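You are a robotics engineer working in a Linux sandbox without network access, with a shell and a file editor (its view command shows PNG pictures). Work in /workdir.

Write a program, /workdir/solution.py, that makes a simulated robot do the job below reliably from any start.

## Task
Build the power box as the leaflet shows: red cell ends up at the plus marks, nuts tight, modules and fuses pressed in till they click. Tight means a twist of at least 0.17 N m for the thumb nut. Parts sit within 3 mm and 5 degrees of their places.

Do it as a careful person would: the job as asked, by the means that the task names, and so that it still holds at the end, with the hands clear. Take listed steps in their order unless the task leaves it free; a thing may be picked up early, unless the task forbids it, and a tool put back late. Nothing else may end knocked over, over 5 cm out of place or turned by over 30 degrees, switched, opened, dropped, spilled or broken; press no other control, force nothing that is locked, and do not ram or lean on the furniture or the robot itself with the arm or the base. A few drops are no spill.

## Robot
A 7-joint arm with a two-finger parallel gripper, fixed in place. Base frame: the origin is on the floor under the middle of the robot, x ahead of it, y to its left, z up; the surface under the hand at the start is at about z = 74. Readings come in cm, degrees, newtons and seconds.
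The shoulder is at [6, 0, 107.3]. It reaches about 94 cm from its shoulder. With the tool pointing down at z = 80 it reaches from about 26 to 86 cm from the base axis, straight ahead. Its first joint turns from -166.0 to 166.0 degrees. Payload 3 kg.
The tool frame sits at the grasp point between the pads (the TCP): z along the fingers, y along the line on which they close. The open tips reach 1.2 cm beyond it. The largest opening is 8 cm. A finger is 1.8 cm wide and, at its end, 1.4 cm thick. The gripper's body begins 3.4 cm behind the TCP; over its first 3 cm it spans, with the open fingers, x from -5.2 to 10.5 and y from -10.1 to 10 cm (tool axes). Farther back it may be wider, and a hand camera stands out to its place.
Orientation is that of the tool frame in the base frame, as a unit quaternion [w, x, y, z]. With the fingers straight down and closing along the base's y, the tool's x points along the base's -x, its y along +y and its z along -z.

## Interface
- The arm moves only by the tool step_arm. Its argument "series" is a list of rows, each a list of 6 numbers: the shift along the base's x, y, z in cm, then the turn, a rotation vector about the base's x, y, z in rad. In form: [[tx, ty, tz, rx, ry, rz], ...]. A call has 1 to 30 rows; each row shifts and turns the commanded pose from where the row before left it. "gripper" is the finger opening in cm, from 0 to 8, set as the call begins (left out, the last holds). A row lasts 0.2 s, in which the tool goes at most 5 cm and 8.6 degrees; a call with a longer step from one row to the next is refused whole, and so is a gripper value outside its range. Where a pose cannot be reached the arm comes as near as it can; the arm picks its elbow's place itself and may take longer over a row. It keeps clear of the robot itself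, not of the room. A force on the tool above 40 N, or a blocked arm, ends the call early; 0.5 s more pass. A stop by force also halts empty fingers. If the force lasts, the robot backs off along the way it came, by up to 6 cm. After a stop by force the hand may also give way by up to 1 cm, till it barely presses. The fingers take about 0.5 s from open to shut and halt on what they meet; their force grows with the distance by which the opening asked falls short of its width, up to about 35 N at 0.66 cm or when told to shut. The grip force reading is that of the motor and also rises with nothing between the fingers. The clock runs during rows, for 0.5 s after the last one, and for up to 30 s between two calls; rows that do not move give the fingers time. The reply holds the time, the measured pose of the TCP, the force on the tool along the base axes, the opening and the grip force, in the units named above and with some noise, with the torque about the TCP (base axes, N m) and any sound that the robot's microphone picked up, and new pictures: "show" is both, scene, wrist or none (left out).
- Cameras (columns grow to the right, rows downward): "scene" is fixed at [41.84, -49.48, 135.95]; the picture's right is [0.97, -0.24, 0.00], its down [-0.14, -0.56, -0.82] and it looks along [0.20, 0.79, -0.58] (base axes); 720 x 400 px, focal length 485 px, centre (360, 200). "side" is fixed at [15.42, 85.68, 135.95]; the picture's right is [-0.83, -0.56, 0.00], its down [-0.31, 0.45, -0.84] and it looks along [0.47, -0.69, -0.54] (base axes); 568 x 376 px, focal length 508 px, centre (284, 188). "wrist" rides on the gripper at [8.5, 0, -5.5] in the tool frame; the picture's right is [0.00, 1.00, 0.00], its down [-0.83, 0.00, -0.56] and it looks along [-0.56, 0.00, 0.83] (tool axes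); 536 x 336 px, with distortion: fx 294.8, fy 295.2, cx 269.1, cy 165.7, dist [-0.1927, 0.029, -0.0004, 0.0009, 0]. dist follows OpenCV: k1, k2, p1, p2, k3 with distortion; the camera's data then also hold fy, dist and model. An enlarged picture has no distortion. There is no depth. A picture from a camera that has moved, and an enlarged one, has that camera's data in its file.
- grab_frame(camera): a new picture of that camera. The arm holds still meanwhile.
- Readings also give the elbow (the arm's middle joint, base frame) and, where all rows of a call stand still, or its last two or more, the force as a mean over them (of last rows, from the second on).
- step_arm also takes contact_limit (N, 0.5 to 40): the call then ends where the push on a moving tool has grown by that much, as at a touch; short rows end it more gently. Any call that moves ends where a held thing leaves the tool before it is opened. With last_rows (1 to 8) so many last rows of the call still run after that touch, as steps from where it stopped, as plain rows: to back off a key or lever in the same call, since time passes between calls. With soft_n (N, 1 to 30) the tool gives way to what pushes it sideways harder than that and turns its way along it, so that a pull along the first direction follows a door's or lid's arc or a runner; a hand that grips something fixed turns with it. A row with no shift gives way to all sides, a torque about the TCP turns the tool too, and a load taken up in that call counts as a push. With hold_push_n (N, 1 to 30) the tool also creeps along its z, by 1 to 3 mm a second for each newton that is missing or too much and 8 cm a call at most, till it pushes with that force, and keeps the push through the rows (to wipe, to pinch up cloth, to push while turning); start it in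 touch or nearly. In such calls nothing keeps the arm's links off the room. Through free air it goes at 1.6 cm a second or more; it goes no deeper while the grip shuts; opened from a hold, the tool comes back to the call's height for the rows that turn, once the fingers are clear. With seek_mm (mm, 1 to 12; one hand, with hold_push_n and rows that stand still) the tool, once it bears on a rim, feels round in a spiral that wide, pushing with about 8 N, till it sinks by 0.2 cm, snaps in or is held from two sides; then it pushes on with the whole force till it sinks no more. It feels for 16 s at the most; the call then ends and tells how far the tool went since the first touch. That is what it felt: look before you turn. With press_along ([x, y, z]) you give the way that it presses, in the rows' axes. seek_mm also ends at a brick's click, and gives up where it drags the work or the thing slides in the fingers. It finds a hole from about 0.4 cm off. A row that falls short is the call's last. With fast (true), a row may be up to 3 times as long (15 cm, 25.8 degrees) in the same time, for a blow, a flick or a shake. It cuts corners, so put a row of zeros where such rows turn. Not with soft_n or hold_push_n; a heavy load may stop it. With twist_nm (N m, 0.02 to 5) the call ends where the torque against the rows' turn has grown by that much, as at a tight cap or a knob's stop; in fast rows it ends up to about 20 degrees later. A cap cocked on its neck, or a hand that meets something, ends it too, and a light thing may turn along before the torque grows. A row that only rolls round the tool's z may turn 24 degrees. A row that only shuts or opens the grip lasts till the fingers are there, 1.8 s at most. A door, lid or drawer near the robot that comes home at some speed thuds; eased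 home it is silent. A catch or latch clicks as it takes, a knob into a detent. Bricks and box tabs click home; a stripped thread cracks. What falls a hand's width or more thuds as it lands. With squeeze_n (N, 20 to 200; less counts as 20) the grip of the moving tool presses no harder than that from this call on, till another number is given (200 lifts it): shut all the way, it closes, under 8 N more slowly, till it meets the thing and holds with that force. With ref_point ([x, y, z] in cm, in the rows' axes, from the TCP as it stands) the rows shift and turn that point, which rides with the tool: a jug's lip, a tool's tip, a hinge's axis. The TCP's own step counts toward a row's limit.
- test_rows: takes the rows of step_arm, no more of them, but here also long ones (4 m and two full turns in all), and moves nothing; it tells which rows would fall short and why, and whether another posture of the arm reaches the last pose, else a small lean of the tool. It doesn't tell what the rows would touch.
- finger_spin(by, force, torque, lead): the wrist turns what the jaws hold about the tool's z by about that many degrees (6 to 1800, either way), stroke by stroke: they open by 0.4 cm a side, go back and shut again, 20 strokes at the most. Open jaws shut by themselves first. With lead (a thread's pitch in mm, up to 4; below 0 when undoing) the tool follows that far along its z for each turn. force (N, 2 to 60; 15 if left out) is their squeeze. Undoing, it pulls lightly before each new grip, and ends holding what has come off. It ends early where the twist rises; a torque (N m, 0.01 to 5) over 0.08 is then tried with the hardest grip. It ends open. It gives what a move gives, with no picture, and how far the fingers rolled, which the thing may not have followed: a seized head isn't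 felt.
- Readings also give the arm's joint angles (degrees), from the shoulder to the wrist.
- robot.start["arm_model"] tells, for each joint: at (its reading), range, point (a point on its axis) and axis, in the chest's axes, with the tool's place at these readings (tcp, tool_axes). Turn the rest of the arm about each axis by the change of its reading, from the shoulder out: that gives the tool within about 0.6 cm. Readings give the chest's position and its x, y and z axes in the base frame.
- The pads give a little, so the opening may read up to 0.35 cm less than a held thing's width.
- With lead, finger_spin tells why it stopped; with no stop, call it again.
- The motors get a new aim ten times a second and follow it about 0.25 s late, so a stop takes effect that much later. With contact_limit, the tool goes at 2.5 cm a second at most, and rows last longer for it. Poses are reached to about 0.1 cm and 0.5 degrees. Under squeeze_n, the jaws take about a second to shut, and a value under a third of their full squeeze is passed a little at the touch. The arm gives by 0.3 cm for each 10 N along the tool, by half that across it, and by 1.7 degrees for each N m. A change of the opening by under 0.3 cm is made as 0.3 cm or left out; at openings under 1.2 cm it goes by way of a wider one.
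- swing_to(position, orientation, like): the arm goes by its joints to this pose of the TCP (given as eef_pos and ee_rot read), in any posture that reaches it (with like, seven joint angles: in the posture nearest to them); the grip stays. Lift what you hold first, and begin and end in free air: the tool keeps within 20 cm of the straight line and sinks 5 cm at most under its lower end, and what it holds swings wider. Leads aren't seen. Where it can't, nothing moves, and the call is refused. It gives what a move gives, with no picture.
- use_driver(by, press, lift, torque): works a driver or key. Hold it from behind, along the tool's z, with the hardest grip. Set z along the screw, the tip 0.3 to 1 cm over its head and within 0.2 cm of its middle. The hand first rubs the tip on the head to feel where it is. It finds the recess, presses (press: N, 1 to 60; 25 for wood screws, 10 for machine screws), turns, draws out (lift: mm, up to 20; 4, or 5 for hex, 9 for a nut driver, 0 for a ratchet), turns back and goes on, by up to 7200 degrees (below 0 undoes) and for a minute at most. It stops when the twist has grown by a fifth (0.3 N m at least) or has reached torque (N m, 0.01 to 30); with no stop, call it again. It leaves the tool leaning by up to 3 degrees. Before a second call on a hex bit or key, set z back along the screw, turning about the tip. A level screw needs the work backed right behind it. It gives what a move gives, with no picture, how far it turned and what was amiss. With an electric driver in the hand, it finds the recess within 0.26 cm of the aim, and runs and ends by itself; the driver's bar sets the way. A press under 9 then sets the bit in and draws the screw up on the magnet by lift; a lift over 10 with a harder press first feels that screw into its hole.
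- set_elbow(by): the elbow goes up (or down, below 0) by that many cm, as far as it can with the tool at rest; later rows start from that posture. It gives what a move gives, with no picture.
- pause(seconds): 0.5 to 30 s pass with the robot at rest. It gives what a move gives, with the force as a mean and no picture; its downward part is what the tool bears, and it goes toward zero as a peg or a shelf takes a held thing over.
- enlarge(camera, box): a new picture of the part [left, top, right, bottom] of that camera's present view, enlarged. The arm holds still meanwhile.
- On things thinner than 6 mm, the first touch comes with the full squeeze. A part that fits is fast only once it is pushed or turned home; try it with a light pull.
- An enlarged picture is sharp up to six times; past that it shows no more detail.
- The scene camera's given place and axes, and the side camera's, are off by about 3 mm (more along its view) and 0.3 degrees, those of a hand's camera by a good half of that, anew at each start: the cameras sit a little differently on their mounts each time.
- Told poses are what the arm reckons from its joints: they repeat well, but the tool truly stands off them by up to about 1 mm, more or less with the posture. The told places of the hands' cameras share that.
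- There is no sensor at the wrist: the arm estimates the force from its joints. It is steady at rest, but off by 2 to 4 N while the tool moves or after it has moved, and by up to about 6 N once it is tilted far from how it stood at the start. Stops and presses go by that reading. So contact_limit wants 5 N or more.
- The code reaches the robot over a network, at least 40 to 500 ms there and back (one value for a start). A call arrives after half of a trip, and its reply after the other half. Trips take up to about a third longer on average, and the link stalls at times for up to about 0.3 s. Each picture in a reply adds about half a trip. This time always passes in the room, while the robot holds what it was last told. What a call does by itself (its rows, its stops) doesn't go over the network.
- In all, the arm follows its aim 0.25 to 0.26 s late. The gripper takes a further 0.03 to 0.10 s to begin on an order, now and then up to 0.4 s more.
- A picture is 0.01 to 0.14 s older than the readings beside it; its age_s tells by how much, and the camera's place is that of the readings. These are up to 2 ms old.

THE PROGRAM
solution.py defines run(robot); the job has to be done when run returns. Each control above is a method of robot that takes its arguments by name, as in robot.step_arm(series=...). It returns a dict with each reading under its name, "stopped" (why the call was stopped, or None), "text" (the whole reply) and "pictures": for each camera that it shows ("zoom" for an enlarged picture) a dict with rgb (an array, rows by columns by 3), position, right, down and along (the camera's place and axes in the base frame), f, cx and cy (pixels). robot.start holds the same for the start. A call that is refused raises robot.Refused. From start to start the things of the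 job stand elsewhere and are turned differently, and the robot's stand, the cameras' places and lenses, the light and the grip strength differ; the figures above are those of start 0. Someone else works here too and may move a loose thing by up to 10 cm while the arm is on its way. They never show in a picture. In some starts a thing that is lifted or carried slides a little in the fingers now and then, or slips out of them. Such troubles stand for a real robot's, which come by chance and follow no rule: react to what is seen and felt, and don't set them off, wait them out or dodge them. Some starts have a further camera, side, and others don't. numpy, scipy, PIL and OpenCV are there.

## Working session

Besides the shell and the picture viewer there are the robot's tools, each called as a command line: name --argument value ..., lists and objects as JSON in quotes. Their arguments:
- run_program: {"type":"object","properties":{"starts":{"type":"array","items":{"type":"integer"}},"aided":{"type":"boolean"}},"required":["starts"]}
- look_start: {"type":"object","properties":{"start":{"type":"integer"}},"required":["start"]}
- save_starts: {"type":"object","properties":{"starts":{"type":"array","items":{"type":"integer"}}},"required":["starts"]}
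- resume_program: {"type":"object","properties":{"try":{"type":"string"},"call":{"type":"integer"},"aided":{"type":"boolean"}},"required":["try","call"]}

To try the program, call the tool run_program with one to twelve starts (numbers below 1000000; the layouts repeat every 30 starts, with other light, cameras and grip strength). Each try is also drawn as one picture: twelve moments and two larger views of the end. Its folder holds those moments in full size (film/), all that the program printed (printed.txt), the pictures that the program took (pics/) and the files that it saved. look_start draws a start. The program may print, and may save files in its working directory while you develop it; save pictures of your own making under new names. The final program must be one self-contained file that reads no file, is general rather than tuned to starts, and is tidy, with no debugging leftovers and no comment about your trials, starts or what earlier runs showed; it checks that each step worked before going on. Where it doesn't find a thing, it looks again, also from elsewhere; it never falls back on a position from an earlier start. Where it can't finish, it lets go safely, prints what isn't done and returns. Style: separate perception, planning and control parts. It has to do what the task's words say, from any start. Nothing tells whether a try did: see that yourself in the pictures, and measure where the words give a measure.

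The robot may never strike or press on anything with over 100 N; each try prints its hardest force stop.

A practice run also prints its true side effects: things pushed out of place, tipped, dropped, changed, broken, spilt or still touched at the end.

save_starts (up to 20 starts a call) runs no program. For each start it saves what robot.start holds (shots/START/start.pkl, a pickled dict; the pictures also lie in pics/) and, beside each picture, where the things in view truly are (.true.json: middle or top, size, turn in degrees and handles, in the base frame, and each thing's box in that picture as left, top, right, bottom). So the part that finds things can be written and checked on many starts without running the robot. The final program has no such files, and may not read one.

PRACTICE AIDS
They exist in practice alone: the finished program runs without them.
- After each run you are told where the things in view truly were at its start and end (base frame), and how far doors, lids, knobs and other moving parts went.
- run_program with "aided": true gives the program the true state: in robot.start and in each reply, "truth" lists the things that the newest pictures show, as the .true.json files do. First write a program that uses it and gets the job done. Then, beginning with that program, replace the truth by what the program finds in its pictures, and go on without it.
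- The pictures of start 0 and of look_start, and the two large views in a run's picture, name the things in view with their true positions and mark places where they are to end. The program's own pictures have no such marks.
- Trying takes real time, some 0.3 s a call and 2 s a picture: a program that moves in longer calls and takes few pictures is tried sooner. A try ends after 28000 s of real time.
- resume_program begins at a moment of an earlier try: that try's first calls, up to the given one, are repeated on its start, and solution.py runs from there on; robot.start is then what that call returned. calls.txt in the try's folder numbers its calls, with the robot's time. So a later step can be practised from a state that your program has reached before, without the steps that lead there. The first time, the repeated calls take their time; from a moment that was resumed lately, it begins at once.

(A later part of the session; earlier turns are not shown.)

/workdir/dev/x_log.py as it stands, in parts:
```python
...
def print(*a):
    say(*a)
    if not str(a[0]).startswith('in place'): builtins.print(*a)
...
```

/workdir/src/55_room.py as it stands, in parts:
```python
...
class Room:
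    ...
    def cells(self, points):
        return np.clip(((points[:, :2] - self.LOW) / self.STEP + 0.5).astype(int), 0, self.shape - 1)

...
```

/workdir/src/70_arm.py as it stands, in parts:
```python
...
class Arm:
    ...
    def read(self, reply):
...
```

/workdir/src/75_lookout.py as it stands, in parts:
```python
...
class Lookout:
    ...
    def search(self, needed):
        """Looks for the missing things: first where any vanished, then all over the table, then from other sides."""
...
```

run_program --starts '[36,49,38,42,74,75,62,65,91,93,127,130]' --aided true

```text
start 36: the program ran to its end; ended at 1401 s after 406 calls; force stops 0; side effects: none; picture: runs/039_start36/film.png
truly, at the start (base frame, cm): power box case middle [76.6, 9.3, 79.8], turned -96.0 degrees; battery cell middle [70.3, 31.5, 77.5], turned -5.0 degrees; battery cell middle [80.1, 30.5, 77.5], turned -97.0 degrees; battery cell middle [65.5, 38.4, 75.6], turned -96.0 degrees; battery cell middle [72.1, 26.3, 77.5], turned -10.0 degrees; copper link middle [57.0, 0.2, 74.6], turned -55.0 degrees; copper link middle [60.7, 30.8, 74.6], turned -15.0 degrees; clamp plate middle [60.8, 11.0, 74.5], turned 76.0 degrees; thumb nut middle [57.3, 23.2, 74.8], turned 86.0 degrees; thumb nut middle [52.3, 11.4, 74.8], turned 53.0 degrees; yellow fuse middle [51.7, -11.4, 74.4], turned -114.0 degrees; green fuse middle [58.1, -20.5, 74.4], turned 92.0 degrees; orange fuse middle [59.4, -9.1, 74.4], turned 168.0 degrees; usb module middle [75.0, -9.8, 76.0], turned 115.0 degrees; lamp module middle [84.1, -9.8, 76.0], turned 134.0 degrees
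truly, at the end (base frame, cm): power box case middle [76.5, 9.4, 79.8], turned -96.0 degrees; battery cell middle [79.1, 12.1, 79.0], turned -27.0 degrees; battery cell middle [79.7, 17.6, 79.0], turned -102.0 degrees; battery cell middle [74.6, 12.6, 79.0], turned -66.0 degrees; battery cell middle [75.1, 18.1, 79.0], turned -17.0 degrees; copper link middle [77.4, 17.9, 83.1], turned -95.0 degrees; copper link middle [76.8, 12.4, 83.1], turned -96.0 degrees; clamp plate middle [77.1, 15.1, 84.3], turned 85.0 degrees; thumb nut middle [77.4, 17.9, 85.6], turned -80.0 degrees; thumb nut middle [76.8, 12.4, 85.6], turned 48.0 degrees; yellow fuse middle [72.8, 7.0, 78.2], turned -96.0 degrees; green fuse middle [72.4, 3.5, 78.2], turned 84.0 degrees; orange fuse middle [72.0, 0.0, 78.2], turned 85.0 degrees; usb module middle [79.1, 5.4, 77.5], turned -96.0 degrees; lamp module middle [78.6, 0.0, 77.6], turned 143.0 degrees; fuse holder middle [68.0, -13.5, 75.1], turned -90.0 degrees
the power box is built

start 49: the program ran to its end; ended at 1329 s after 460 calls; force stops 0; side effects: none; picture: runs/039_start49/film.png
truly, at the start (base frame, cm): power box case middle [67.0, 25.4, 79.8], turned -90.0 degrees; battery cell middle [71.4, 43.5, 77.5], turned 22.0 degrees; battery cell middle [78.9, 43.5, 75.6], turned 24.0 degrees; battery cell middle [51.5, 51.3, 75.6], turned 135.0 degrees; battery cell middle [65.8, 46.1, 77.5], turned -4.0 degrees; copper link middle [45.5, 31.7, 74.6], turned -7.0 degrees; copper link middle [81.3, 20.6, 74.6], turned -6.0 degrees; clamp plate middle [53.1, 22.1, 74.5], turned -84.0 degrees; thumb nut middle [50.7, 38.0, 74.8], turned -63.0 degrees; thumb nut middle [53.4, 32.0, 74.8], turned 77.0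 degrees; yellow fuse middle [70.2, 3.4, 74.4], turned -118.0 degrees; green fuse middle [66.7, -3.6, 76.1], turned -80.0 degrees; orange fuse middle [66.3, 8.6, 74.4], turned -38.0 degrees; usb module middle [77.9, 2.5, 76.0], turned 16.0 degrees; lamp module middle [81.2, 10.1, 76.0], turned -43.0 degrees
truly, at the end (base frame, cm): power box case middle [67.0, 25.4, 79.8], turned -89.0 degrees; battery cell middle [64.6, 34.0, 79.0], turned 23.0 degrees; battery cell middle [69.2, 34.0, 79.0], turned -26.0 degrees; battery cell middle [64.7, 28.4, 79.0], turned -44.0 degrees; battery cell middle [69.3, 28.5, 79.0], turned -18.0 degrees; copper link middle [67.0, 28.4, 83.1], turned -89.0 degrees; copper link middle [67.0, 34.0, 83.1], turned 91.0 degrees; clamp plate middle [67.0, 31.1, 84.3], turned -90.0 degrees; thumb nut middle [67.0, 28.4, 85.6], turned -152.0 degrees; thumb nut middle [66.9, 34.0, 85.6], turned 52.0 degrees; yellow fuse middle [63.6, 22.6, 78.2], turned -89.0 degrees; green fuse middle [63.6, 19.1, 78.2], turned -90.0 degrees; orange fuse middle [63.6, 15.6, 78.2], turned 90.0 degrees; usb module middle [70.1, 21.7, 77.6], turned -89.0 degrees; lamp module middle [70.1, 16.3, 77.6], turned -43.0 degrees; fuse holder middle [66.0, 0.3, 75.1], turned -80.0 degrees
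the power box is built

start 38: the program ran to its end; ended at 1271 s after 497 calls; force stops 0; side effects: none; picture: runs/039_start38/film.png
truly, at the start (base frame, cm): power box case middle [76.4, 8.2, 79.8], turned -90.0 degrees; battery cell middle [65.3, 17.2, 77.5], turned -23.0 degrees; battery cell middle [79.4, 27.0, 75.6], turned -113.0 degrees; battery cell middle [59.7, 37.4, 75.6], turned 162.0 degrees; battery cell middle [70.3, 38.2, 77.5], turned -14.0 degrees; copper link middle [61.8, -1.1, 74.6], turned 151.0 degrees; copper link middle [53.3, 20.7, 74.6], turned 73.0 degrees; clamp plate middle [58.4, 10.9, 74.5], turned -101.0 degrees; thumb nut middle [44.1, 25.1, 74.8], turned -129.0 degrees; thumb nut middle [49.0, 2.7, 74.8], turned 42.0 degrees; yellow fuse middle [45.1, -7.2, 74.4], turned 123.0 degrees; green fuse middle [79.6, -11.1, 74.4], turned -178.0 degrees; orange fuse middle [53.7, -6.8, 74.4], turned -10.0 degrees; usb module middle [85.2, -16.7, 76.0], turned 93.0 degrees; lamp module middle [72.5, -12.3, 76.0], turned -169.0 degrees; fuse holder middle [63.0, -13.5, 75.1], turned -90.0 degrees
truly, at the end (base frame, cm): power box case middle [76.4, 8.3, 79.8], turned -90.0 degrees; battery cell middle [74.1, 16.9, 79.0], turned -23.0 degrees; battery cell middle [78.7, 16.9, 79.0], turned 86.0 degrees; battery cell middle [74.1, 11.3, 79.0], turned 75.0 degrees; battery cell middle [78.7, 11.3, 79.0], turned -30.0 degrees; copper link middle [76.4, 16.9, 83.1], turned 90.0 degrees; copper link middle [76.4, 11.3, 83.1], turned 90.0 degrees; clamp plate middle [76.4, 14.1, 84.3], turned -90.0 degrees; thumb nut middle [76.4, 11.2, 85.6], turned 105.0 degrees; thumb nut middle [76.3, 16.8, 85.6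], turned 24.0 degrees; yellow fuse middle [72.9, 5.4, 78.2], turned 90.0 degrees; green fuse middle [72.9, 1.9, 78.2], turned 90.0 degrees; orange fuse middle [72.9, -1.6, 78.2], turned 90.0 degrees; usb module middle [79.4, 4.6, 77.5], turned -90.0 degrees; lamp module middle [79.4, -0.8, 77.5], turned -154.0 degrees; power box leaflet middle [97.6, 9.4, 87.3], turned -92.0 degrees
the power box is built

start 42: the program ran to its end; ended at 1018 s after 415 calls; force stops 0; side effects: none; picture: runs/039_start42/film.png
truly, at the start (base frame, cm): power box case middle [69.8, 5.8, 79.8], turned -171.0 degrees; battery cell middle [70.1, 26.2, 77.5], turned -29.0 degrees; battery cell middle [77.6, 30.8, 75.6], turned -173.0 degrees; battery cell middle [58.9, 45.2, 75.6], turned -40.0 degrees; battery cell middle [72.8, 39.1, 77.5], turned -22.0 degrees; copper link middle [59.7, 32.6, 74.6], turned 58.0 degrees; copper link middle [42.9, 18.3, 74.6], turned -93.0 degrees; clamp plate middle [48.8, -9.1, 74.5], turned -25.0 degrees; thumb nut middle [65.4, 19.2, 74.8], turned 176.0 degrees; thumb nut middle [46.9, -0.3, 74.8], turned -39.0 degrees; yellow fuse middle [73.0, -19.0, 74.4], turned 123.0 degrees; green fuse middle [53.9, -24.2, 74.4], turned 139.0 degrees; orange fuse middle [57.6, -9.4, 74.4], turned 69.0 degrees; usb module middle [81.5, -14.2, 76.0], turned -80.0 degrees; lamp module middle [70.6, -8.7, 76.0], turned 169.0 degrees
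truly, at the end (base frame, cm): power box case middle [69.8, 5.8, 79.8], turned -171.0 degrees; battery cell middle [77.9, 9.4, 79.0], turned -49.0 degrees; battery cell middle [78.6, 5.0, 79.0], turned 100.0 degrees; battery cell middle [72.4, 8.7, 79.0], turned 84.0 degrees; battery cell middle [73.1, 4.1, 79.0], turned -42.0 degrees; copper link middle [78.3, 7.3, 83.1], turned 10.0 degrees; copper link middle [72.8, 6.4, 83.1], turned -171.0 degrees; clamp plate middle [75.6, 6.8, 84.3], turned 10.0 degrees; thumb nut middle [78.3, 7.2, 85.6], turned 54.0 degrees; thumb nut middle [72.7, 6.3, 85.6], turned -16.0 degrees; yellow fuse middle [66.4, 8.8, 78.2], turned -171.0 degrees; green fuse middle [63.0, 8.3, 78.3], turned -171.0 degrees; orange fuse middle [59.5, 7.7, 78.2], turned -171.0 degrees; usb module middle [66.6, 2.3, 77.5], turned -172.0 degrees; lamp module middle [61.3, 1.4, 77.5], turned 178.0 degrees; fuse holder middle [63.0, -13.5, 75.1], turned -90.0 degrees
the power box is built

start 74: the program ran to its end; ended at 1367 s after 481 calls; force stops 0; side effects: none; picture: runs/039_start74/film.png
truly, at the start (base frame, cm): 
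truly, at the end (base frame, cm): power box case middle [70.5, 5.1, 79.8], turned -89.0 degrees; battery cell middle [68.0, 13.7, 79.0], turned 13.0 degrees; battery cell middle [68.1, 8.1, 79.0], turned -165.0 degrees; battery cell middle [72.6, 13.8, 79.0], turned -122.0 degrees; battery cell middle [72.7, 8.2, 79.0], turned -16.0 degrees; copper link middle [70.4, 8.1, 83.1], turned -89.0 degrees; copper link middle [70.3, 13.7, 83.1], turned 92.0 degrees; clamp plate middle [70.4, 10.9, 84.3], turned -88.0 degrees; thumb nut middle [70.3, 13.7, 85.6], turned -101.0 degrees; thumb nut middle [70.5, 8.1, 85.6], turned 163.0 degrees; yellow fuse middle [67.1, 2.2, 78.2], turned -89.0 degrees; green fuse middle [67.1, -1.3, 78.2], turned -89.0 degrees; orange fuse middle [67.2, -4.8, 78.2], turned -89.0 degrees; usb module middle [73.6, 1.5, 77.5], turned -89.0 degrees; lamp module middle [73.7, -3.9, 77.5], turned 16.0 degrees; fuse holder middle [63.0, -18.5, 75.1], turned -90.0 degrees
setback: the orange fuse is not where it was
the power box is built

start 75: the program ran to its end; ended at 1333 s after 483 calls; force stops 0; side effects: none; picture: runs/039_start75/film.png
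truly, at the start (base frame, cm): 
truly, at the end (base frame, cm): power box case middle [65.8, 4.6, 79.8], turned -88.0 degrees; battery cell middle [63.3, 13.1, 79.0], turned -11.0 degrees; battery cell middle [67.9, 13.3, 79.0], turned -132.0 degrees; battery cell middle [63.5, 7.6, 79.0], turned 137.0 degrees; battery cell middle [68.1, 7.8, 79.0], turned -26.0 degrees; copper link middle [65.6, 13.2, 83.1], turned -90.0 degrees; copper link middle [65.8, 7.6, 83.1], turned -88.0 degrees; clamp plate middle [65.7, 10.3, 84.3], turned -87.0 degrees; thumb nut middle [65.7, 7.6, 85.6], turned -87.0 degrees; thumb nut middle [65.5, 13.2, 85.6], turned -104.0 degrees; yellow fuse middle [62.5, 1.7, 78.2], turned -88.0 degrees; green fuse middle [62.6, -1.8, 78.2], turned 92.0 degrees; orange fuse middle [62.7, -5.3, 78.2], turned -88.0 degrees; usb module middle [69.0, 1.0, 77.5], turned -87.0 degrees; lamp module middle [69.2, -4.4, 77.6], turned -89.0 degrees; fuse holder middle [63.0, -18.5, 75.1], turned -90.0 degrees
the power box is built

start 62: the program ran to its end; ended at 1131 s after 467 calls; force stops 0; side effects: none; picture: runs/039_start62/film.png
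truly, at the start (base frame, cm): power box case middle [66.0, 5.5, 79.8], turned -91.0 degrees; battery cell middle [66.9, 23.2, 77.5], turned 10.0 degrees; battery cell middle [80.5, 22.3, 75.6], turned 12.0 degrees; battery cell middle [74.7, 22.1, 77.5], turned -85.0 degrees; battery cell middle [60.4, 32.7, 77.5], turned -20.0 degrees; copper link middle [47.4, 20.3, 74.6], turned -78.0 degrees; copper link middle [74.2, 38.9, 74.6], turned 164.0 degrees; clamp plate middle [47.6, 2.6, 74.5], turned -84.0 degrees; thumb nut middle [46.3, 13.8, 74.8], turned -81.0 degrees; thumb nut middle [54.2, 10.1, 74.8], turned 79.0 degrees; yellow fuse middle [54.9, -15.9, 74.4], turned 19.0 degrees; green fuse middle [56.1, -32.9, 74.4], turned 144.0 degrees; orange fuse middle [70.2, -15.2, 74.4], turned -6.0 degrees; usb module middle [71.5, -24.0, 76.0], turned 159.0 degrees; lamp module middle [80.4, -11.9, 76.0], turned 166.0 degrees; fuse holder middle [63.0, -18.5, 75.1], turned -90.0 degrees
truly, at the end (base frame, cm): power box case middle [66.0, 5.5, 79.8], turned -91.0 degrees; battery cell middle [63.9, 14.1, 79.0], turned 10.0 degrees; battery cell middle [63.8, 8.6, 79.0], turned 149.0 degrees; battery cell middle [68.4, 14.1, 79.0], turned -86.0 degrees; battery cell middle [68.3, 8.6, 79.0], turned -36.0 degrees; copper link middle [66.2, 14.2, 83.1], turned -90.0 degrees; copper link middle [66.0, 8.5, 83.1], turned 89.0 degrees; clamp plate middle [66.1, 11.3, 84.3], turned -90.0 degrees; thumb nut middle [66.0, 8.5, 85.6], turned -176.0 degrees; thumb nut middle [66.1, 14.1, 85.6], turned 35.0 degrees; yellow fuse middle [62.5, 2.8, 78.2], turned -91.0 degrees; green fuse middle [62.4, -0.7, 78.2], turned 89.0 degrees; orange fuse middle [62.4, -4.2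, 78.2], turned -91.0 degrees; usb module middle [69.0, 1.8, 77.5], turned -92.0 degrees; lamp module middle [68.9, -3.6, 77.6], turned 165.0 degrees; fuse holder middle [63.0, -18.5, 75.1], turned -90.0 degrees
setback: the copper link slipped out of the fingers
setback: the clamp plate slipped out of the fingers
setback: the orange fuse slipped out of the fingers
setback: the green fuse slipped out of the fingers
the power box is built

start 65: the program ran to its end; ended at 1160 s after 458 calls; force stops 0; side effects: none; picture: runs/039_start65/film.png
truly, at the start (base frame, cm): power box case middle [66.9, 19.3, 79.8], turned -92.0 degrees; battery cell middle [69.2, 39.5, 77.5], turned -15.0 degrees; battery cell middle [81.5, 24.5, 75.6], turned -166.0 degrees; battery cell middle [49.8, 39.9, 75.6], turned 157.0 degrees; battery cell middle [82.2, 46.3, 77.5], turned -3.0 degrees; copper link middle [51.9, 17.7, 74.6], turned -82.0 degrees; copper link middle [57.7, 42.7, 74.6], turned -4.0 degrees; clamp plate middle [50.9, 6.4, 74.5], turned 11.0 degrees; thumb nut middle [55.6, 32.2, 74.8], turned -93.0 degrees; thumb nut middle [49.7, 30.0, 74.8], turned -95.0 degrees; yellow fuse middle [60.3, -6.5, 76.1], turned -71.0 degrees; green fuse middle [79.7, -8.3, 74.4], turned 131.0 degrees; orange fuse middle [64.2, 2.7, 74.4], turned 171.0 degrees; usb module middle [72.3, -16.3, 76.0], turned -59.0 degrees; lamp module middle [73.9, 2.5, 76.0], turned -154.0 degrees; fuse holder middle [60.3, -6.5, 75.1], turned -71.0 degrees
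truly, at the end (base frame, cm): power box case middle [66.8, 19.3, 79.8], turned -92.0 degrees; battery cell middle [64.8, 27.9, 79.0], turned -17.0 degrees; battery cell middle [69.4, 27.8, 79.0], turned 151.0 degrees; battery cell middle [64.7, 22.5, 79.0], turned 73.0 degrees; battery cell middle [69.2, 22.2, 79.0], turned -38.0 degrees; copper link middle [67.0, 28.0, 83.1], turned -91.0 degrees; copper link middle [66.9, 22.4, 83.1], turned -91.0 degrees; clamp plate middle [67.0, 25.2, 84.3], turned 89.0 degrees; thumb nut middle [67.1, 27.9, 85.6], turned 131.0 degrees; thumb nut middle [66.9, 22.3, 85.6], turned -82.0 degrees; yellow fuse middle [63.2, 16.6, 78.2], turned -92.0 degrees; green fuse middle [63.1, 13.1, 78.2], turned -92.0 degrees; orange fuse middle [63.0, 9.6, 78.2], turned -92.0 degrees; usb module middle [69.7, 15.5, 77.5], turned -92.0 degrees; lamp module middle [69.5, 10.1, 77.5], turned -141.0 degrees; fuse holder middle [60.3, -6.5, 75.1], turned -71.0 degrees
setback: the fingers did not close on the copper link as they should
the power box is built

start 91: the program ran to its end; ended at 1202 s after 473 calls; force stops 0; side effects: none; picture: runs/039_start91/film.png
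truly, at the start (base frame, cm): 
truly, at the end (base frame, cm): power box case middle [71.9, 17.0, 79.8], turned -82.0 degrees; battery cell middle [68.3, 25.1, 79.0], turned -26.0 degrees; battery cell middle [72.8, 25.9, 79.0], turned 53.0 degrees; battery cell middle [69.1, 19.6, 79.0], turned -126.0 degrees; battery cell middle [73.6, 20.3, 79.0], turned 20.0 degrees; copper link middle [70.6, 25.6, 83.1], turned -81.0 degrees; copper link middle [71.4, 20.0, 83.1], turned 100.0 degrees; clamp plate middle [71.0, 22.8, 84.3], turned 100.0 degrees; thumb nut middle [71.4, 20.0, 85.6], turned 166.0 degrees; thumb nut middle [70.6, 25.5, 85.6], turned -37.0 degrees; yellow fuse middle [68.8, 13.8, 78.2], turned -82.0 degrees; green fuse middle [69.3, 10.3, 78.2], turned 98.0 degrees; orange fuse middle [69.8, 6.8, 78.2], turned -82.0 degrees; usb module middle [75.4, 13.8, 77.5], turned -81.0 degrees; lamp module middle [76.2, 8.5, 77.5], turned 13.0 degrees; fuse holder middle [70.3, -7.1, 75.1], turned -83.0 degrees
the power box is built

start 93: the program ran to its end; ended at 1341 s after 490 calls; force stops 0; side effects: none; picture: runs/039_start93/film.png
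truly, at the start (base frame, cm): 
truly, at the end (base frame, cm): power box case middle [65.9, -15.0, 79.8], turned -90.0 degrees; battery cell middle [63.6, -6.4, 79.0], turned -8.0 degrees; battery cell middle [68.2, -6.4, 79.0], turned -85.0 degrees; battery cell middle [63.6, -12.0, 79.0], turned 61.0 degrees; battery cell middle [68.2, -12.0, 79.0], turned -22.0 degrees; copper link middle [65.9, -6.4, 83.1], turned -89.0 degrees; copper link middle [65.9, -12.0, 83.1], turned 91.0 degrees; clamp plate middle [65.9, -9.2, 84.3], turned 91.0 degrees; thumb nut middle [65.9, -12.0, 85.6], turned -85.0 degrees; thumb nut middle [65.9, -6.3, 85.6], turned 34.0 degrees; yellow fuse middle [62.5, -17.8, 78.2], turned -90.0 degrees; green fuse middle [62.5, -21.3, 78.2], turned -90.0 degrees; orange fuse middle [62.5, -24.8, 78.2], turned -90.0 degrees; usb module middle [69.0, -18.6, 77.5], turned -89.0 degrees; lamp module middle [69.0, -24.0, 77.5], turned 69.0 degrees; fuse holder middle [63.0, -38.5, 75.1], turned -90.0 degrees
setback: the copper link is not where it was
the power box is built

start 127: the program ran to its end; ended at 1055 s after 408 calls; force stops 0; side effects: none; picture: runs/039_start127/film.png
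truly, at the start (base frame, cm): power box case middle [69.3, 18.1, 79.8], turned -74.0 degrees; battery cell middle [65.1, 42.6, 77.5], turned 19.0 degrees; battery cell middle [78.4, 39.1, 75.6], turned -96.0 degrees; battery cell middle [64.6, 52.0, 75.6], turned -80.0 degrees; battery cell middle [70.9, 38.9, 77.5], turned 29.0 degrees; copper link middle [74.8, 47.3, 74.6], turned -143.0 degrees; copper link middle [45.7, 34.5, 74.6], turned 175.0 degrees; clamp plate middle [48.5, 13.2, 74.5], turned 108.0 degrees; thumb nut middle [53.3, 37.4, 74.8], turned -1.0 degrees; thumb nut middle [51.0, 32.0, 74.8], turned 90.0 degrees; yellow fuse middle [69.8, -5.8, 76.1], turned -100.0 degrees; green fuse middle [56.5, -10.4, 74.4], turned -34.0 degrees; orange fuse middle [57.0, -1.6, 74.4], turned -155.0 degrees; usb module middle [78.7, -11.0, 76.0], turned -1.0 degrees; lamp module middle [76.8, -3.0, 76.0], turned -83.0 degrees; fuse holder middle [69.8, -5.8, 75.1], turned -100.0 degrees
truly, at the end (base frame, cm): power box case middle [69.3, 18.1, 79.8], turned -74.0 degrees; battery cell middle [70.6, 21.7, 79.0], turned 5.0 degrees; battery cell middle [69.0, 26.9, 79.0], turned 117.0 degrees; battery cell middle [66.3, 20.3, 79.0], turned -59.0 degrees; battery cell middle [64.7, 25.7, 79.0], turned 16.0 degrees; copper link middle [68.4, 20.9, 83.1], turned -73.0 degrees; copper link middle [66.9, 26.3, 83.1], turned 106.0 degrees; clamp plate middle [67.6, 23.6, 84.3], turned 107.0 degrees; thumb nut middle [68.4, 21.0, 85.6], turned -3.0 degrees; thumb nut middle [66.9, 26.4, 85.6], turned -150.0 degrees; yellow fuse middle [66.7, 14.5, 78.2], turned -74.0 degrees; green fuse middle [67.6, 11.1, 78.2], turned -74.0 degrees; orange fuse middle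 [68.6, 7.7, 78.2], turned -74.0 degrees; usb module middle [73.2, 15.4, 77.5], turned -74.0 degrees; lamp module middle [74.7, 10.2, 77.5], turned -67.0 degrees; fuse holder middle [69.8, -5.8, 75.1], turned -100.0 degrees
setback: the orange fuse is not where it was
the power box is built

start 130: the program ran to its end; ended at 1369 s after 494 calls; force stops 1, the hardest at 45 N; side effects: none; picture: runs/039_start130/film.png
truly, at the start (base frame, cm): power box case middle [74.6, 10.9, 79.8], turned -92.0 degrees; battery cell middle [61.8, 26.7, 77.5], turned 6.0 degrees; battery cell middle [83.3, 32.8, 75.6], turned -13.0 degrees; battery cell middle [67.2, 42.3, 75.6], turned -46.0 degrees; battery cell middle [68.4, 32.8, 77.5], turned 22.0 degrees; copper link middle [47.3, 25.7, 74.6], turned -89.0 degrees; copper link middle [59.3, 31.1, 74.6], turned -89.0 degrees; clamp plate middle [59.9, 11.8, 74.5], turned -80.0 degrees; thumb nut middle [50.5, 20.6, 74.8], turned -72.0 degrees; thumb nut middle [51.3, 1.7, 74.8], turned -26.0 degrees; yellow fuse middle [56.0, -12.2, 76.1], turned -56.0 degrees; green fuse middle [80.4, -13.8, 74.4], turned -130.0 degrees; orange fuse middle [75.5, -6.6, 74.4], turned -64.0 degrees; usb module middle [83.1, -22.1, 76.0], turned -81.0 degrees; lamp module middle [81.3, -5.6, 76.0], turned 15.0 degrees
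truly, at the end (base frame, cm): power box case middle [74.6, 10.9, 79.8], turned -91.0 degrees; battery cell middle [72.5, 19.5, 79.0], turned 5.0 degrees; battery cell middle [77.1, 19.4, 79.0], turned -133.0 degrees; battery cell middle [72.3, 14.0, 79.0], turned 89.0 degrees; battery cell middle [77.0, 13.8, 79.0], turned 6.0 degrees; copper link middle [74.7, 14.0, 83.1], turned -92.0 degrees; copper link middle [74.8, 19.5, 83.1], turned -91.0 degrees; clamp plate middle [74.7, 16.7, 84.3], turned -91.0 degrees; thumb nut middle [74.6, 13.9, 85.6], turned -161.0 degrees; thumb nut middle [74.8, 19.5, 85.6], turned -45.0 degrees; yellow fuse middle [71.0, 8.2, 78.2], turned -92.0 degrees; green fuse middle [70.9, 4.7, 78.2], turned -91.0 degrees; orange fuse middle [70.8, 1.2, 78.2], turned -91.0 degrees; usb module middle [77.5, 7.1, 77.5], turned -92.0 degrees; lamp module middle [77.3, 1.7, 77.5], turned 13.0 degrees; fuse holder middle [56.0, -12.2, 75.1], turned -56.0 degrees
the power box is built
```

```bash
cd /workdir && python3 - <<'EOF'
import re,glob
for f in sorted(glob.glob('runs/03[789]_*/log.txt')):
    L=open(f).read().splitlines(); kind=None; cells=[]; worst=0
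    for i,l in enumerate(L):
        if 'PLAN' in l: kind=' '.join(l.split()[3:5]); plan=l
        if ' inspect ' in l and kind.startswith('cell'): cells.append(re.search(r'tilt (\S+)',l).group(1))
        if 'left the tool' in l:
            nxt=[m for m in L[i:i+8] if 'scene +' in m]
            print('    SLIP',f.split('/')[1],l.split(';')[0][:45],'|',' '.join(plan.split()[3:12]),'|',nxt and nxt[0].split('scene')[1][:70])
    tot=[]; t=0
    for l in L:
        m=re.search(r'! fingers rolled: ([\d.]+)',l)
        if m: t+=float(m.group(1))
        if ' spin ' in l: tot.append(t); t=0
    print(f.split('/')[1],cells,'snaps',sum('snap' in l for l in L),tot,[l.split(']')[1].strip()[:40] for l in L if 'thud' in l or 'crack' in l or 'Traceback' in l or 'ease_in False' in l])
EOF
```

```text
037_start11 ['0/0', '180/180', '180/180', '0/0'] snaps 5 [2325.0, 2247.0] []Traceback (most recent call last):
  File "<stdin>", line 6, in <module>
AttributeError: 'NoneType' object has no attribute 'group'
```

```bash
cd /workdir && cat > dev/t_logs.py <<'EOF'
import re,glob,sys
for f in sorted(glob.glob(f'/workdir/runs/{sys.argv[1]}_*/log.txt')):
    L=open(f).read().splitlines(); kind=None; cells=[]; run=f.split('/')[3]
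    for i,l in enumerate(L):
        if 'PLAN' in l: kind=' '.join(l.split()[3:5]); plan=l
        if ' inspect ' in l and kind.startswith('cell'): m=re.search(r'tilt (\S+)',l); cells.append(m and m.group(1))
        if 'left the tool' in l:
            nxt=[m for m in L[i:i+8] if 'scene +' in m]
            print('    SLIP',run,l.split(';')[0].split(':')[0][:45],'|',' '.join(plan.split()[3:11]),'|',nxt and nxt[0].split('scene')[1][:60])
    tot=[]; t=0
    for l in L:
        m=re.search(r'! fingers rolled: ([\d.]+)',l)
        if m: t+=float(m.group(1))
        if ' spin ' in l: tot.append(int(t)); t=0
    print(run,*cells,'snaps',sum('snap' in l for l in L),tot,[l.split(']')[1].strip()[:40] for l in L if 'thud' in l or 'crack' in l or 'Traceback' in l or 'ease_in False' in l])
EOF
python3 dev/t_logs.py '03[789]'
```

```text
037_start11 0/0 180/180 180/180 0/0 snaps 5 [2325, 2247] []
    SLIP 037_start13 [145 271s]    ! stopped in row 6 | copper link [64.4, 54.6, 74.7] HOME yaw 29>0 |  + [('copper link', [58.0, 50.0, 75.0])] - []
037_start13 None 180/180 0/0 0/0 snaps 5 [2273, 2130] []
037_start14 None None 180/180 0/0 snaps 5 [2185, 2169] []
037_start9 None None 180/180 0/0 snaps 5 [2194, 2174] []
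038_start15 None 0/0 180/180 0/0 snaps 5 [2194, 2289] ['ease_in False calls 3 [-0.09, -0.02, -0.']
038_start16 180/180 0/0 180/180 0/0 snaps 5 [2188, 2116] []
    SLIP 038_start17 [299 850s]    ! stopped in row 20 | yellow fuse [52.0, -10.1, 74.5] stage [52.0, -8.0] |  + [('yellow fuse', [53.0, -11.0, 75.0])] - []
038_start17 None 180/180 180/180 0/0 snaps 5 [2507, 2156] []
038_start18 180/180 0/0 180/180 0/0 snaps 5 [2244, 2187] []
039_start127 180/180 180/180 0/0 0/0 snaps 5 [2329, 2186] []
039_start130 180/180 180/180 0/0 0/0 snaps 5 [2282, 2169] []
039_start36 180/180 0/0 180/180 0/0 snaps 5 [3120, 1654, 2183] []
039_start38 180/180 180/180 0/0 0/0 snaps 5 [2360, 2347] []
039_start42 180/180 180/180 0/0 0/0 snaps 5 [2210, 2110] []
039_start49 180/180 180/180 0/0 0/0 snaps 5 [2171, 2223] []
    SLIP 039_start62 [127 232s]    ! stopped in row 4 | copper link [47.5, 20.3, 74.7] HOME yaw -258>89 |  + [('copper link', [48.0, 20.0, 75.0])] - []
    SLIP 039_start62 [169 311s]    ! stopped in row 5 | clamp plate [47.6, 2.6, 74.6] HOME yaw -264>89 |  + [('clamp plate', [47.0, 3.0, 75.0])] - []
    SLIP 039_start62 [292 833s]    ! stopped in row 12 | orange fuse [70.2, -15.3, 74.5] stage [72.0, -14.0] |  + [('orange fuse', [71.0, -16.0, 75.0])] - [('green fuse', 
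    SLIP 039_start62 [438 1084s]    ! stopped in row 11 | green fuse [54.0, -32.0, 75.8] HOME yaw 75>89 |  + [('green fuse', [58.0, -18.0, 76.0])] - []
039_start62 None 0/0 180/180 0/0 snaps 5 [2193, 2448] []
039_start65 180/180 180/180 0/1 0/0 snaps 5 [2224, 2125] []
039_start74 None None 180/180 0/0 snaps 5 [2184, 3076, 651] []
039_start75 180/180 0/0 180/180 0/0 snaps 5 [2219, 2209] []
039_start91 None None 180/180 0/0 snaps 5 [2224, 2130] []
039_start93 180/180 180/180 0/0 0/0 snaps 5 [3110, 177, 2159] []
```

```bash
cd /workdir && for s in 36 74 93; do echo == $s; grep -B9 -A14 "spin False" runs/039_start$s/log.txt | grep -v "case \[" | cut -c1-190; done
```

```text
== 36
[163 383s]  gap 2.17 [0.2, 1.5, 0.8]
[165 387s]  hold: nominal true-est [-0.12, 0.05, 0.0] tilt 0/0 dyaw 0
[165 387s]     tight [0.0, -0.0, 0.01] [-0.0, -0.1, -0.0] sup 0.87 true-est [-0.13, 0.05, -0.01] tilt 0/0 dyaw 0
[166 390s]  ease_in True calls 1 [-0.03, 0.05, -0.02] [-0.2, 0.6, 1.8]
[167 448s]    ! fingers rolled: 900.0
[168 506s]    ! fingers rolled: 900.0
[169 543s]    ! fingers rolled: 420.0
[170 610s]    ! fingers rolled: 900.0
[170 610s]  spin False ['fingers rolled: 900.0'] [77.53, 17.89, 86.12] [-0.3, 0.5, 0.4]
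[172 611s]  inspect [-0.14, 0.0] sup 1.0 true-est [-0.04, 0.05, 0.04] tilt 0/0 dyaw 0
[176 685s]    ! fingers rolled: 900.0
[177 764s]    ! fingers rolled: 754.0
[177 764s]  spin True ['fingers rolled: 754.0', 'stopped: the twist at the wrist rose to the torque asked for'] [77.45, 17.89, 86.25] [1.1, 0.1, 0.2]
[179 765s]  inspect [-0.08, 0.0] sup 0.99 true-est [0.04, 0.18, -0.02] tilt 0/0 dyaw 0
[179 765s] in place: a thumb nut
[183 770s] PLAN thumb nut [52.3, 11.3, 74.9] HOME yaw 15>9 pitch -0>-0 w 2.45 open 4.45 level 14 true-est [0.03, 0.05, -0.09] tilt 0/0 dyaw 0
[186 780s]  hover corr [0.09, 0.0] [np.float64(1.0)] true-est [0.12, 0.03, -0.09] tilt 0/0 dyaw 0
[189 787s]  gap 2.33 [-0.4, 1.9, 0.1]
[191 792s]  hold: nominal true-est [-0.14, 0.06, 0.0] tilt 0/0 dyaw 0
[191 792s]     tight [0.01, -0.0, 0.01] [0.0, -0.2, -0.0] sup 0.87 true-est [-0.16, 0.06, -0.01] tilt 0/0 dyaw 0
== 74
[194 553s]  gap 2.28 [-0.7, -1.1, 3.3]
[196 556s]  hold: nominal true-est [-0.06, -0.03, 0.02] tilt 0/0 dyaw 0
[196 556s]     tight [-0.02, 0.0, -0.01] [0.0, -0.1, 0.0] sup 0.96 true-est [-0.04, -0.03, 0.02] tilt 0/0 dyaw 0
[197 559s]  ease_in True calls 1 [0.01, -0.01, 0.01] [-0.5, -1.7, 3.0]
[198 617s]    ! fingers rolled: 900.0
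[199 676s]    ! fingers rolled: 900.0
[200 712s]    ! fingers rolled: 376.0
[201 781s]    ! fingers rolled: 900.0
[201 781s]  spin False ['fingers rolled: 900.0'] [70.48, 7.96, 86.48] [-0.3, -0.6, 0.5]
[203 782s]  inspect [-0.07, 0.0] sup 0.99 true-est [0.08, -0.05, -0.07] tilt 0/0 dyaw 0
[207 852s]    ! fingers rolled: 651.0
[207 852s]  spin True ['fingers rolled: 651.0', 'stopped: the twist at the wrist rose to the torque asked for'] [70.48, 8.11, 86.18] [1.2, 0.6, -1.5]
[209 853s]  inspect [-0.06, 0.0] sup 1.0 true-est [0.04, -0.01, -0.08] tilt 0/0 dyaw 0
[209 853s] in place: a thumb nut
[212 857s] PLAN lamp module [78.4, -15.9, 76.1] HOME yaw -30>-29 pitch -0>-0 w 3.6 open 5.6 level 9 true-est [-0.03, -0.02, -0.09] tilt 0/0 dyaw 0
[215 864s]  hover corr [0.07, 0.0] [np.float64(1.0)] true-est [0.04, -0.03, -0.09] tilt 0/0 dyaw 0
[218 871s]  gap 3.52 [-1.0, -1.9, 1.7]
[220 873s]  hold: nominal true-est [-0.11, 0.01, 0.09] tilt 0/0 dyaw 0
[220 873s]     tight [-0.03, -0.03, 0.05] [-0.1, 0.1, 0.0] sup 0.91 true-est [-0.08, 0.04, 0.04] tilt 0/0 dyaw 0
[222 878s]  ease_in True calls 2 [-0.0, -0.03, 0.26] [-1.1, -0.5, 4.2]
== 93
[198 407s]  gap 2.24 [-0.8, 1.4, 0.8]
[200 411s]  hold: nominal true-est [-0.14, 0.05, 0.07] tilt 1/0 dyaw 0
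[200 411s]     tight [-0.0, 0.0, 0.01] [0.0, -0.1, -0.0] sup 0.87 true-est [-0.14, 0.04, 0.05] tilt 1/1 dyaw 0
[201 414s]  ease_in True calls 1 [-0.03, 0.07, -0.03] [0.4, 1.0, -0.3]
[202 470s]    ! fingers rolled: 900.0
[203 529s]    ! fingers rolled: 900.0
[204 565s]    ! fingers rolled: 410.0
[205 630s]    ! fingers rolled: 900.0
[205 630s]  spin False ['fingers rolled: 900.0'] [65.89, -6.38, 86.12] [-0.1, 0.7, 0.2]
[207 631s]  inspect [-0.08, 0.0] sup 0.99 true-est [0.13, 0.02, -0.03] tilt 0/0 dyaw 0
[211 664s]    ! fingers rolled: 177.0
[211 664s]  spin True ['fingers rolled: 177.0', 'stopped: the twist at the wrist rose to the torque asked for'] [65.9, -6.43, 86.14] [0.3, 0.2, 0.6]
[213 665s]  inspect [-0.03, 0.0] sup 0.98 true-est [0.12, 0.07, -0.08] tilt 0/0 dyaw 0
[213 665s] in place: a thumb nut
[217 668s] PLAN thumb nut [55.0, -4.4, 74.9] HOME yaw -15>-14 pitch -0>0 w 2.45 open 4.45 level 14 true-est [0.12, 0.2, -0.11] tilt 0/0 dyaw 0
[220 677s]  hover corr [0.15, 0.0] [np.float64(0.92)] true-est [0.12, 0.05, -0.11] tilt 0/0 dyaw 0
[223 683s]  gap 2.34 [0.2, 1.2, 0.8]
[225 686s]  hold: nominal true-est [-0.15, 0.05, 0.06] tilt 1/0 dyaw 0
[225 686s]     tight [-0.02, 0.02, -0.0] [0.1, -0.2, -0.0] sup 0.9 true-est [-0.12, 0.03, 0.06] tilt 1/1 dyaw 0
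[226 689s]  ease_in True calls 1 [0.03, 0.07, -0.03] [-0.2, -1.2, 2.5]
```

```bash
cd /workdir && grep -n "finger_spin" runs/039_start36/calls.txt | head; cat > solution.py <<'EOF'
def run(robot):
    for k in range(3):
        r = robot.finger_spin(by=900, force=15, torque=0.35, lead=1.0)
        print(r["text"]); print([t for t in r.get("truth") or [] if "nut" in t["name"]])
        print("-----")
EOF
grep -h "stopped" runs/01[1-8]*/printed.txt | sort | uniq -c | sort -rn | head -20
```

```text
167:167 447.5 s finger_spin
168:168 506.5 s finger_spin
169:169 542.6 s finger_spin
170:170 609.8 s finger_spin
176:176 684.7 s finger_spin
177:177 763.9 s finger_spin
193:193 853.3 s finger_spin
194:194 911.0 s finger_spin
195:195 947.2 s finger_spin
      1 stopped in row 11: the force on the tool changed by as much as was asked; the commanded pose now lies on the row's line, as far along as the tool got
      1 free 0.2 11.8 ['torque: [-0.03, 0.07, 0.08]', 'stopped in row 6: the torque grew by the amount asked; the c']
      1 free 0.12 8.7 ['torque: [0.05, -0.1, 0.08]', 'stopped in row 5: the torque grew by the amount asked; the c']
      1 free 0.08 6.9 ['torque: [0.14, 0.09, 0.01]', 'stopped in row 3: the torque grew by the amount asked; the c']
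      1 0.6 3.47 [1.3, -0.2, 0.8] ['torque: [0.02, -0.05, -0.04]', 'fingers rolled: 17.0', 'strokes: 2', 'stopped: the twist at the wrist rose to the torque asked for'] [(-81.0, 79.8), (-78.0, 85.6)]
      1 0.4 3.47 [1.3, -1.5, 0.1] ['torque: [0.12, 0.01, 0.06]', 'fingers rolled: 2.0', 'strokes: 2', 'stopped: the twist at the wrist rose to the torque asked for'] [(-81.0, 79.8), (-56.0, 85.6)]
      1 0.4 3.0 2.16 ['torque: [0.04, 0.24, -0.12]', 'stopped in row 3: the torque grew by the amount asked; the c'] [(-81.0, 79.8), (-47.0, 85.6)]
      1 0.3 3.47 [1.6, -0.6, -0.1] ['torque: [0.09, 0.05, -0.01]', 'fingers rolled: 1.0', 'strokes: 2', 'stopped: the twist at the wrist rose to the torque asked for'] [(-81.0, 79.8), (-49.0, 85.6)]
      1 0.3 2.1 2.16 ['torque: [0.15, -0.13, -0.19]', 'stopped in row 3: the torque grew by the amount asked; the c'] [(-81.0, 79.8), (-46.0, 85.6)]
      1 0.25 1.1 2.16 ['torque: [0.35, -0.08, -0.02]', 'stopped in row 2: the torque grew by the amount asked; the c'] [(-81.0, 79.8), (-45.0, 85.6)]
      1 0.2 0.7 2.16 ['torque: [0.06, 0.08, -0.05]', 'stopped in row 2: the torque grew by the amount asked; the c'] [(-81.0, 79.8), (-45.0, 85.6)]
      1 0.15 0.8 2.16 ['torque: [0.29, 0.02, -0.16]', 'stopped in row 2: the torque grew by the amount asked; the c'] [(-81.0, 79.8), (-45.0, 85.6)]
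      1 0.0 0.0 [0.6, 0.3, 0.1] 275.9 278.1 ['mean force: [0.55, 0.25, 0.07]', 'torque: [-0.12, 0.13, 0.03]', 'fingers rolled: 0.0', 'strokes: 0', 'stopped: the jaws are shut, and hold nothing']
      1 0.0 0.0 [0.6, 0.2, 0.0] 278.1 280.4 ['mean force: [0.54, 0.24, 0.04]', 'torque: [-0.12, 0.13, 0.03]', 'fingers rolled: 0.0', 'strokes: 0', 'stopped: the jaws are shut, and hold nothing']
      1 0.0 0.0 [0.6, 0.2, 0.0] 273.6 275.9 ['mean force: [0.56, 0.22, 0.05]', 'torque: [-0.12, 0.13, 0.03]', 'fingers rolled: 0.0', 'strokes: 0', 'stopped: the jaws are shut, and hold nothing']
      1 0.0 0.0 [0.5, 0.2, 0.0] 280.4 282.7 ['mean force: [0.52, 0.19, 0.03]', 'torque: [-0.13, 0.12, 0.03]', 'fingers rolled: 0.0', 'strokes: 0', 'stopped: the jaws are shut, and hold nothing']
      1 -0.04 3.5 [1.0, -1.1, -0.3] 429.6 453.5 ['mean force: [0.97, -1.19, -0.4]', 'torque: [0.14, -0.02, -0.04]', 'fingers rolled: 114.0', 'strokes: 4', 'stopped: the twist at the wrist rose to the torque asked for']
      1  touch at 8.49 [1.9, -2.7, 2.2] stopped in row 11: the force on the tool changed by as much as was asked; the commanded pose now lies on the row's line, as far along as the tool got []
      1  set down [0.03, 0.03, -0.1] [2.3, -1.4, 1.4] stopped in row 12: t
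      1  set down [0.01, 0.12, -0.09] [0.6, -1.8, 2.9] stopped in row 12: t
```

resume_program --try "039_start36" --call 168 --aided true

```text
start 36: the program ran to its end; ended at 595 s after 3 calls; force stops 0; side effects: none; picture: runs/040_start36/film.png
truly, at the start (base frame, cm): power box case middle [76.6, 9.3, 79.8], turned -96.0 degrees; battery cell middle [70.3, 31.5, 77.5], turned -5.0 degrees; battery cell middle [80.1, 30.5, 77.5], turned -97.0 degrees; battery cell middle [65.5, 38.4, 75.6], turned -96.0 degrees; battery cell middle [72.1, 26.3, 77.5], turned -10.0 degrees; copper link middle [57.0, 0.2, 74.6], turned -55.0 degrees; copper link middle [60.7, 30.8, 74.6], turned -15.0 degrees; clamp plate middle [60.8, 11.0, 74.5], turned 76.0 degrees; thumb nut middle [57.3, 23.2, 74.8], turned 86.0 degrees; thumb nut middle [52.3, 11.4, 74.8], turned 53.0 degrees; yellow fuse middle [51.7, -11.4, 74.4], turned -114.0 degrees; green fuse middle [58.1, -20.5, 74.4], turned 92.0 degrees; orange fuse middle [59.4, -9.1, 74.4], turned 168.0 degrees; usb module middle [75.0, -9.8, 76.0], turned 115.0 degrees; lamp module middle [84.1, -9.8, 76.0], turned 134.0 degrees
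truly, at the end (base frame, cm): power box case middle [76.6, 9.3, 79.8], turned -96.0 degrees; battery cell middle [79.2, 12.1, 79.0], turned -27.0 degrees; battery cell middle [79.8, 17.6, 79.0], turned -103.0 degrees; battery cell middle [74.6, 12.6, 79.0], turned -66.0 degrees; battery cell middle [75.2, 18.1, 79.0], turned -17.0 degrees; copper link middle [77.5, 17.8, 83.1], turned -96.0 degrees; copper link middle [76.9, 12.3, 83.1], turned -96.0 degrees; clamp plate middle [77.2, 15.0, 84.3], turned 85.0 degrees; thumb nut middle [77.5, 17.9, 85.6], turned -56.0 degrees; thumb nut middle [52.3, 11.4, 74.8], turned 53.0 degrees; yellow fuse middle [51.7, -11.4, 74.4], turned -114.0 degrees; green fuse middle [58.1, -20.5, 74.4], turned 92.0 degrees; orange fuse middle [59.4, -9.1, 74.4], turned 168.0 degrees; usb module middle [75.0, -9.8, 76.0], turned 115.0 degrees; lamp module middle [84.1, -9.8, 76.0], turned 134.0 degrees; power box leaflet middle [101.5, -0.1, 87.3], turned -82.0 degrees
time: 542.7
eef_pos: [77.51, 17.88, 86.08]
ee_rot: [-0.015, 0.581, 0.814, 0.009]
ft_force: [1.5, 1.2, 0.9]
mean force: [1.52, 1.18, 0.92]
torque: [-0.11, 0.11, -0.05]
finger_gap: 3.44
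gripper_force: 0.0
joint angles: [20.9, 48.4, -9.9, 77.5, 11.5, 55.4, 78.8]
elbow: [33.6, 8.99, 122.2]
chest position: [0.01, 0.01, 107.3]
chest axes: [[1.0, 0.0, 0.0], [0.0, 1.0, 0.0], [0.0, 0.0, 1.0]]
fingers rolled: 420.0
strokes: 5
stopped: it turns too hard, or the strokes slip, at about 0.29 N m
[{'name': 'thumb nut', 'centre': [77.5, 17.9, 85.6], 'size': [2.4, 2.4, 1.7], 'yaw': -42.0, 'tilt': 0, 'foot_top_z': [84.8, 86.5]}, {'name': 'thumb nut', 'centre': [52.3, 11.4, 74.8], 'size': [2.4, 2.4, 1.7], 'yaw': 53.0, 'tilt': 0, 'foot_top_z': [74.0, 75.7]}]
-----
time: 568.5
eef_pos: [77.52, 17.86, 86.1]
ee_rot: [-0.005, -0.127, 0.992, 0.01]
ft_force: [0.7, 0.2, -0.5]
mean force: [0.71, 0.08, -0.44]
torque: [0.1, 0.02, -0.07]
finger_gap: 3.56
gripper_force: 0.0
joint angles: [10.3, 48.0, 4.7, 77.5, -2.9, 55.0, 0.5]
elbow: [34.4, 5.9, 122.3]
chest position: [0.01, 0.01, 107.3]
chest axes: [[1.0, 0.0, 0.0], [0.0, 1.0, 0.0], [0.0, 0.0, 1.0]]
fingers rolled: 101.0
strokes: 3
stopped: the twist at the wrist rose to the torque asked for
[{'name': 'thumb nut', 'centre': [77.5, 17.9, 85.6], 'size': [2.4, 2.4, 1.7], 'yaw': -53.0, 'tilt': 0, 'foot_top_z': [84.8, 86.5]}, {'name': 'thumb nut', 'centre': [52.3, 11.4, 74.8], 'size': [2.4, 2.4, 1.7], 'yaw': 53.0, 'tilt': 0, 'foot_top_z': [74.0, 75.7]}]
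-----
time: 594.2
eef_pos: [77.46, 17.86, 86.09]
ee_rot: [-0.005, -0.094, 0.996, 0.006]
ft_force: [1.1, -0.1, -0.1]
mean force: [1.01, -0.14, -0.19]
torque: [-0.07, 0.03, 0.07]
finger_gap: 3.47
gripper_force: 0.1
joint angles: [11.1, 47.9, 3.8, 77.6, -2.6, 55.1, 4.3]
elbow: [34.3, 6.11, 122.41]
chest position: [0.01, 0.01, 107.3]
chest axes: [[1.0, 0.0, 0.0], [0.0, 1.0, 0.0], [0.0, 0.0, 1.0]]
fingers rolled: 183.0
strokes: 4
stopped: the twist at the wrist rose to the torque asked for
[{'name': 'thumb nut', 'centre': [77.5, 17.9, 85.6], 'size': [2.4, 2.4, 1.7], 'yaw': -56.0, 'tilt': 0, 'foot_top_z': [84.7, 86.5]}, {'name': 'thumb nut', 'centre': [52.3, 11.4, 74.8], 'size': [2.4, 2.4, 1.7], 'yaw': 53.0, 'tilt': 0, 'foot_top_z': [74.0, 75.7]}]
-----
```

```bash
cd /workdir && cat > solution.py <<'EOF'
def run(robot):
    for force, torque in ((15, 0.35), (60, 0.35), (60, 0.35), (60, 0.25), (60, 0.5), (60, 0.9)):
        r = robot.finger_spin(by=900, force=force, torque=torque, lead=1.0)
        print(force, torque, r["text"].splitlines()[-3:], r["time"], [t["yaw"] for t in r.get("truth") or [] if "nut" in t["name"]])
EOF
```

```text
(no output)
```

resume_program --try "039_start36" --call 168 --aided true

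```text
start 36: the program ran to its end; ended at 656 s after 6 calls; force stops 0; side effects: none; picture: runs/041_start36/film.png
truly, at the start (base frame, cm): power box case middle [76.6, 9.3, 79.8], turned -96.0 degrees; battery cell middle [70.3, 31.5, 77.5], turned -5.0 degrees; battery cell middle [80.1, 30.5, 77.5], turned -97.0 degrees; battery cell middle [65.5, 38.4, 75.6], turned -96.0 degrees; battery cell middle [72.1, 26.3, 77.5], turned -10.0 degrees; copper link middle [57.0, 0.2, 74.6], turned -55.0 degrees; copper link middle [60.7, 30.8, 74.6], turned -15.0 degrees; clamp plate middle [60.8, 11.0, 74.5], turned 76.0 degrees; thumb nut middle [57.3, 23.2, 74.8], turned 86.0 degrees; thumb nut middle [52.3, 11.4, 74.8], turned 53.0 degrees; yellow fuse middle [51.7, -11.4, 74.4], turned -114.0 degrees; green fuse middle [58.1, -20.5, 74.4], turned 92.0 degrees; orange fuse middle [59.4, -9.1, 74.4], turned 168.0 degrees; usb module middle [75.0, -9.8, 76.0], turned 115.0 degrees; lamp module middle [84.1, -9.8, 76.0], turned 134.0 degrees
truly, at the end (base frame, cm): power box case middle [76.6, 9.3, 79.8], turned -96.0 degrees; battery cell middle [79.2, 12.1, 79.0], turned -27.0 degrees; battery cell middle [79.8, 17.6, 79.0], turned -103.0 degrees; battery cell middle [74.7, 12.6, 79.0], turned -66.0 degrees; battery cell middle [75.2, 18.1, 79.0], turned -17.0 degrees; copper link middle [77.5, 17.8, 83.1], turned -96.0 degrees; copper link middle [76.9, 12.3, 83.1], turned -96.0 degrees; clamp plate middle [77.2, 15.0, 84.3], turned 85.0 degrees; thumb nut middle [77.5, 17.9, 85.6], turned -94.0 degrees; thumb nut middle [52.3, 11.4, 74.8], turned 53.0 degrees; yellow fuse middle [51.7, -11.4, 74.4], turned -114.0 degrees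; green fuse middle [58.1, -20.5, 74.4], turned 92.0 degrees; orange fuse middle [59.4, -9.1, 74.4], turned 168.0 degrees; usb module middle [75.0, -9.8, 76.0], turned 115.0 degrees; lamp module middle [84.1, -9.8, 76.0], turned 134.0 degrees; power box leaflet middle [101.5, -0.1, 87.3], turned -82.0 degrees
15 0.35 ['fingers rolled: 420.0', 'strokes: 5', 'stopped: it turns too hard, or the strokes slip, at about 0.29 N m'] 542.7 [-42.0, 53.0]
60 0.35 ['fingers rolled: 34.0', 'strokes: 3', 'stopped: the twist at the wrist rose to the torque asked for'] 566.2 [-62.0, 53.0]
60 0.35 ['fingers rolled: 2.0', 'strokes: 2', 'stopped: the twist at the wrist rose to the torque asked for'] 578.3 [-66.0, 53.0]
60 0.25 ['fingers rolled: 1.0', 'strokes: 2', 'stopped: the twist at the wrist rose to the torque asked for'] 590.5 [-68.0, 53.0]
60 0.5 ['fingers rolled: 1.0', 'strokes: 2', 'stopped: the twist at the wrist rose to the torque asked for'] 602.6 [-76.0, 53.0]
60 0.9 ['fingers rolled: 529.0', 'strokes: 6', 'stopped: it turns too hard, or the strokes slip, at about 0.59 N m'] 655.5 [-94.0, 53.0]
```

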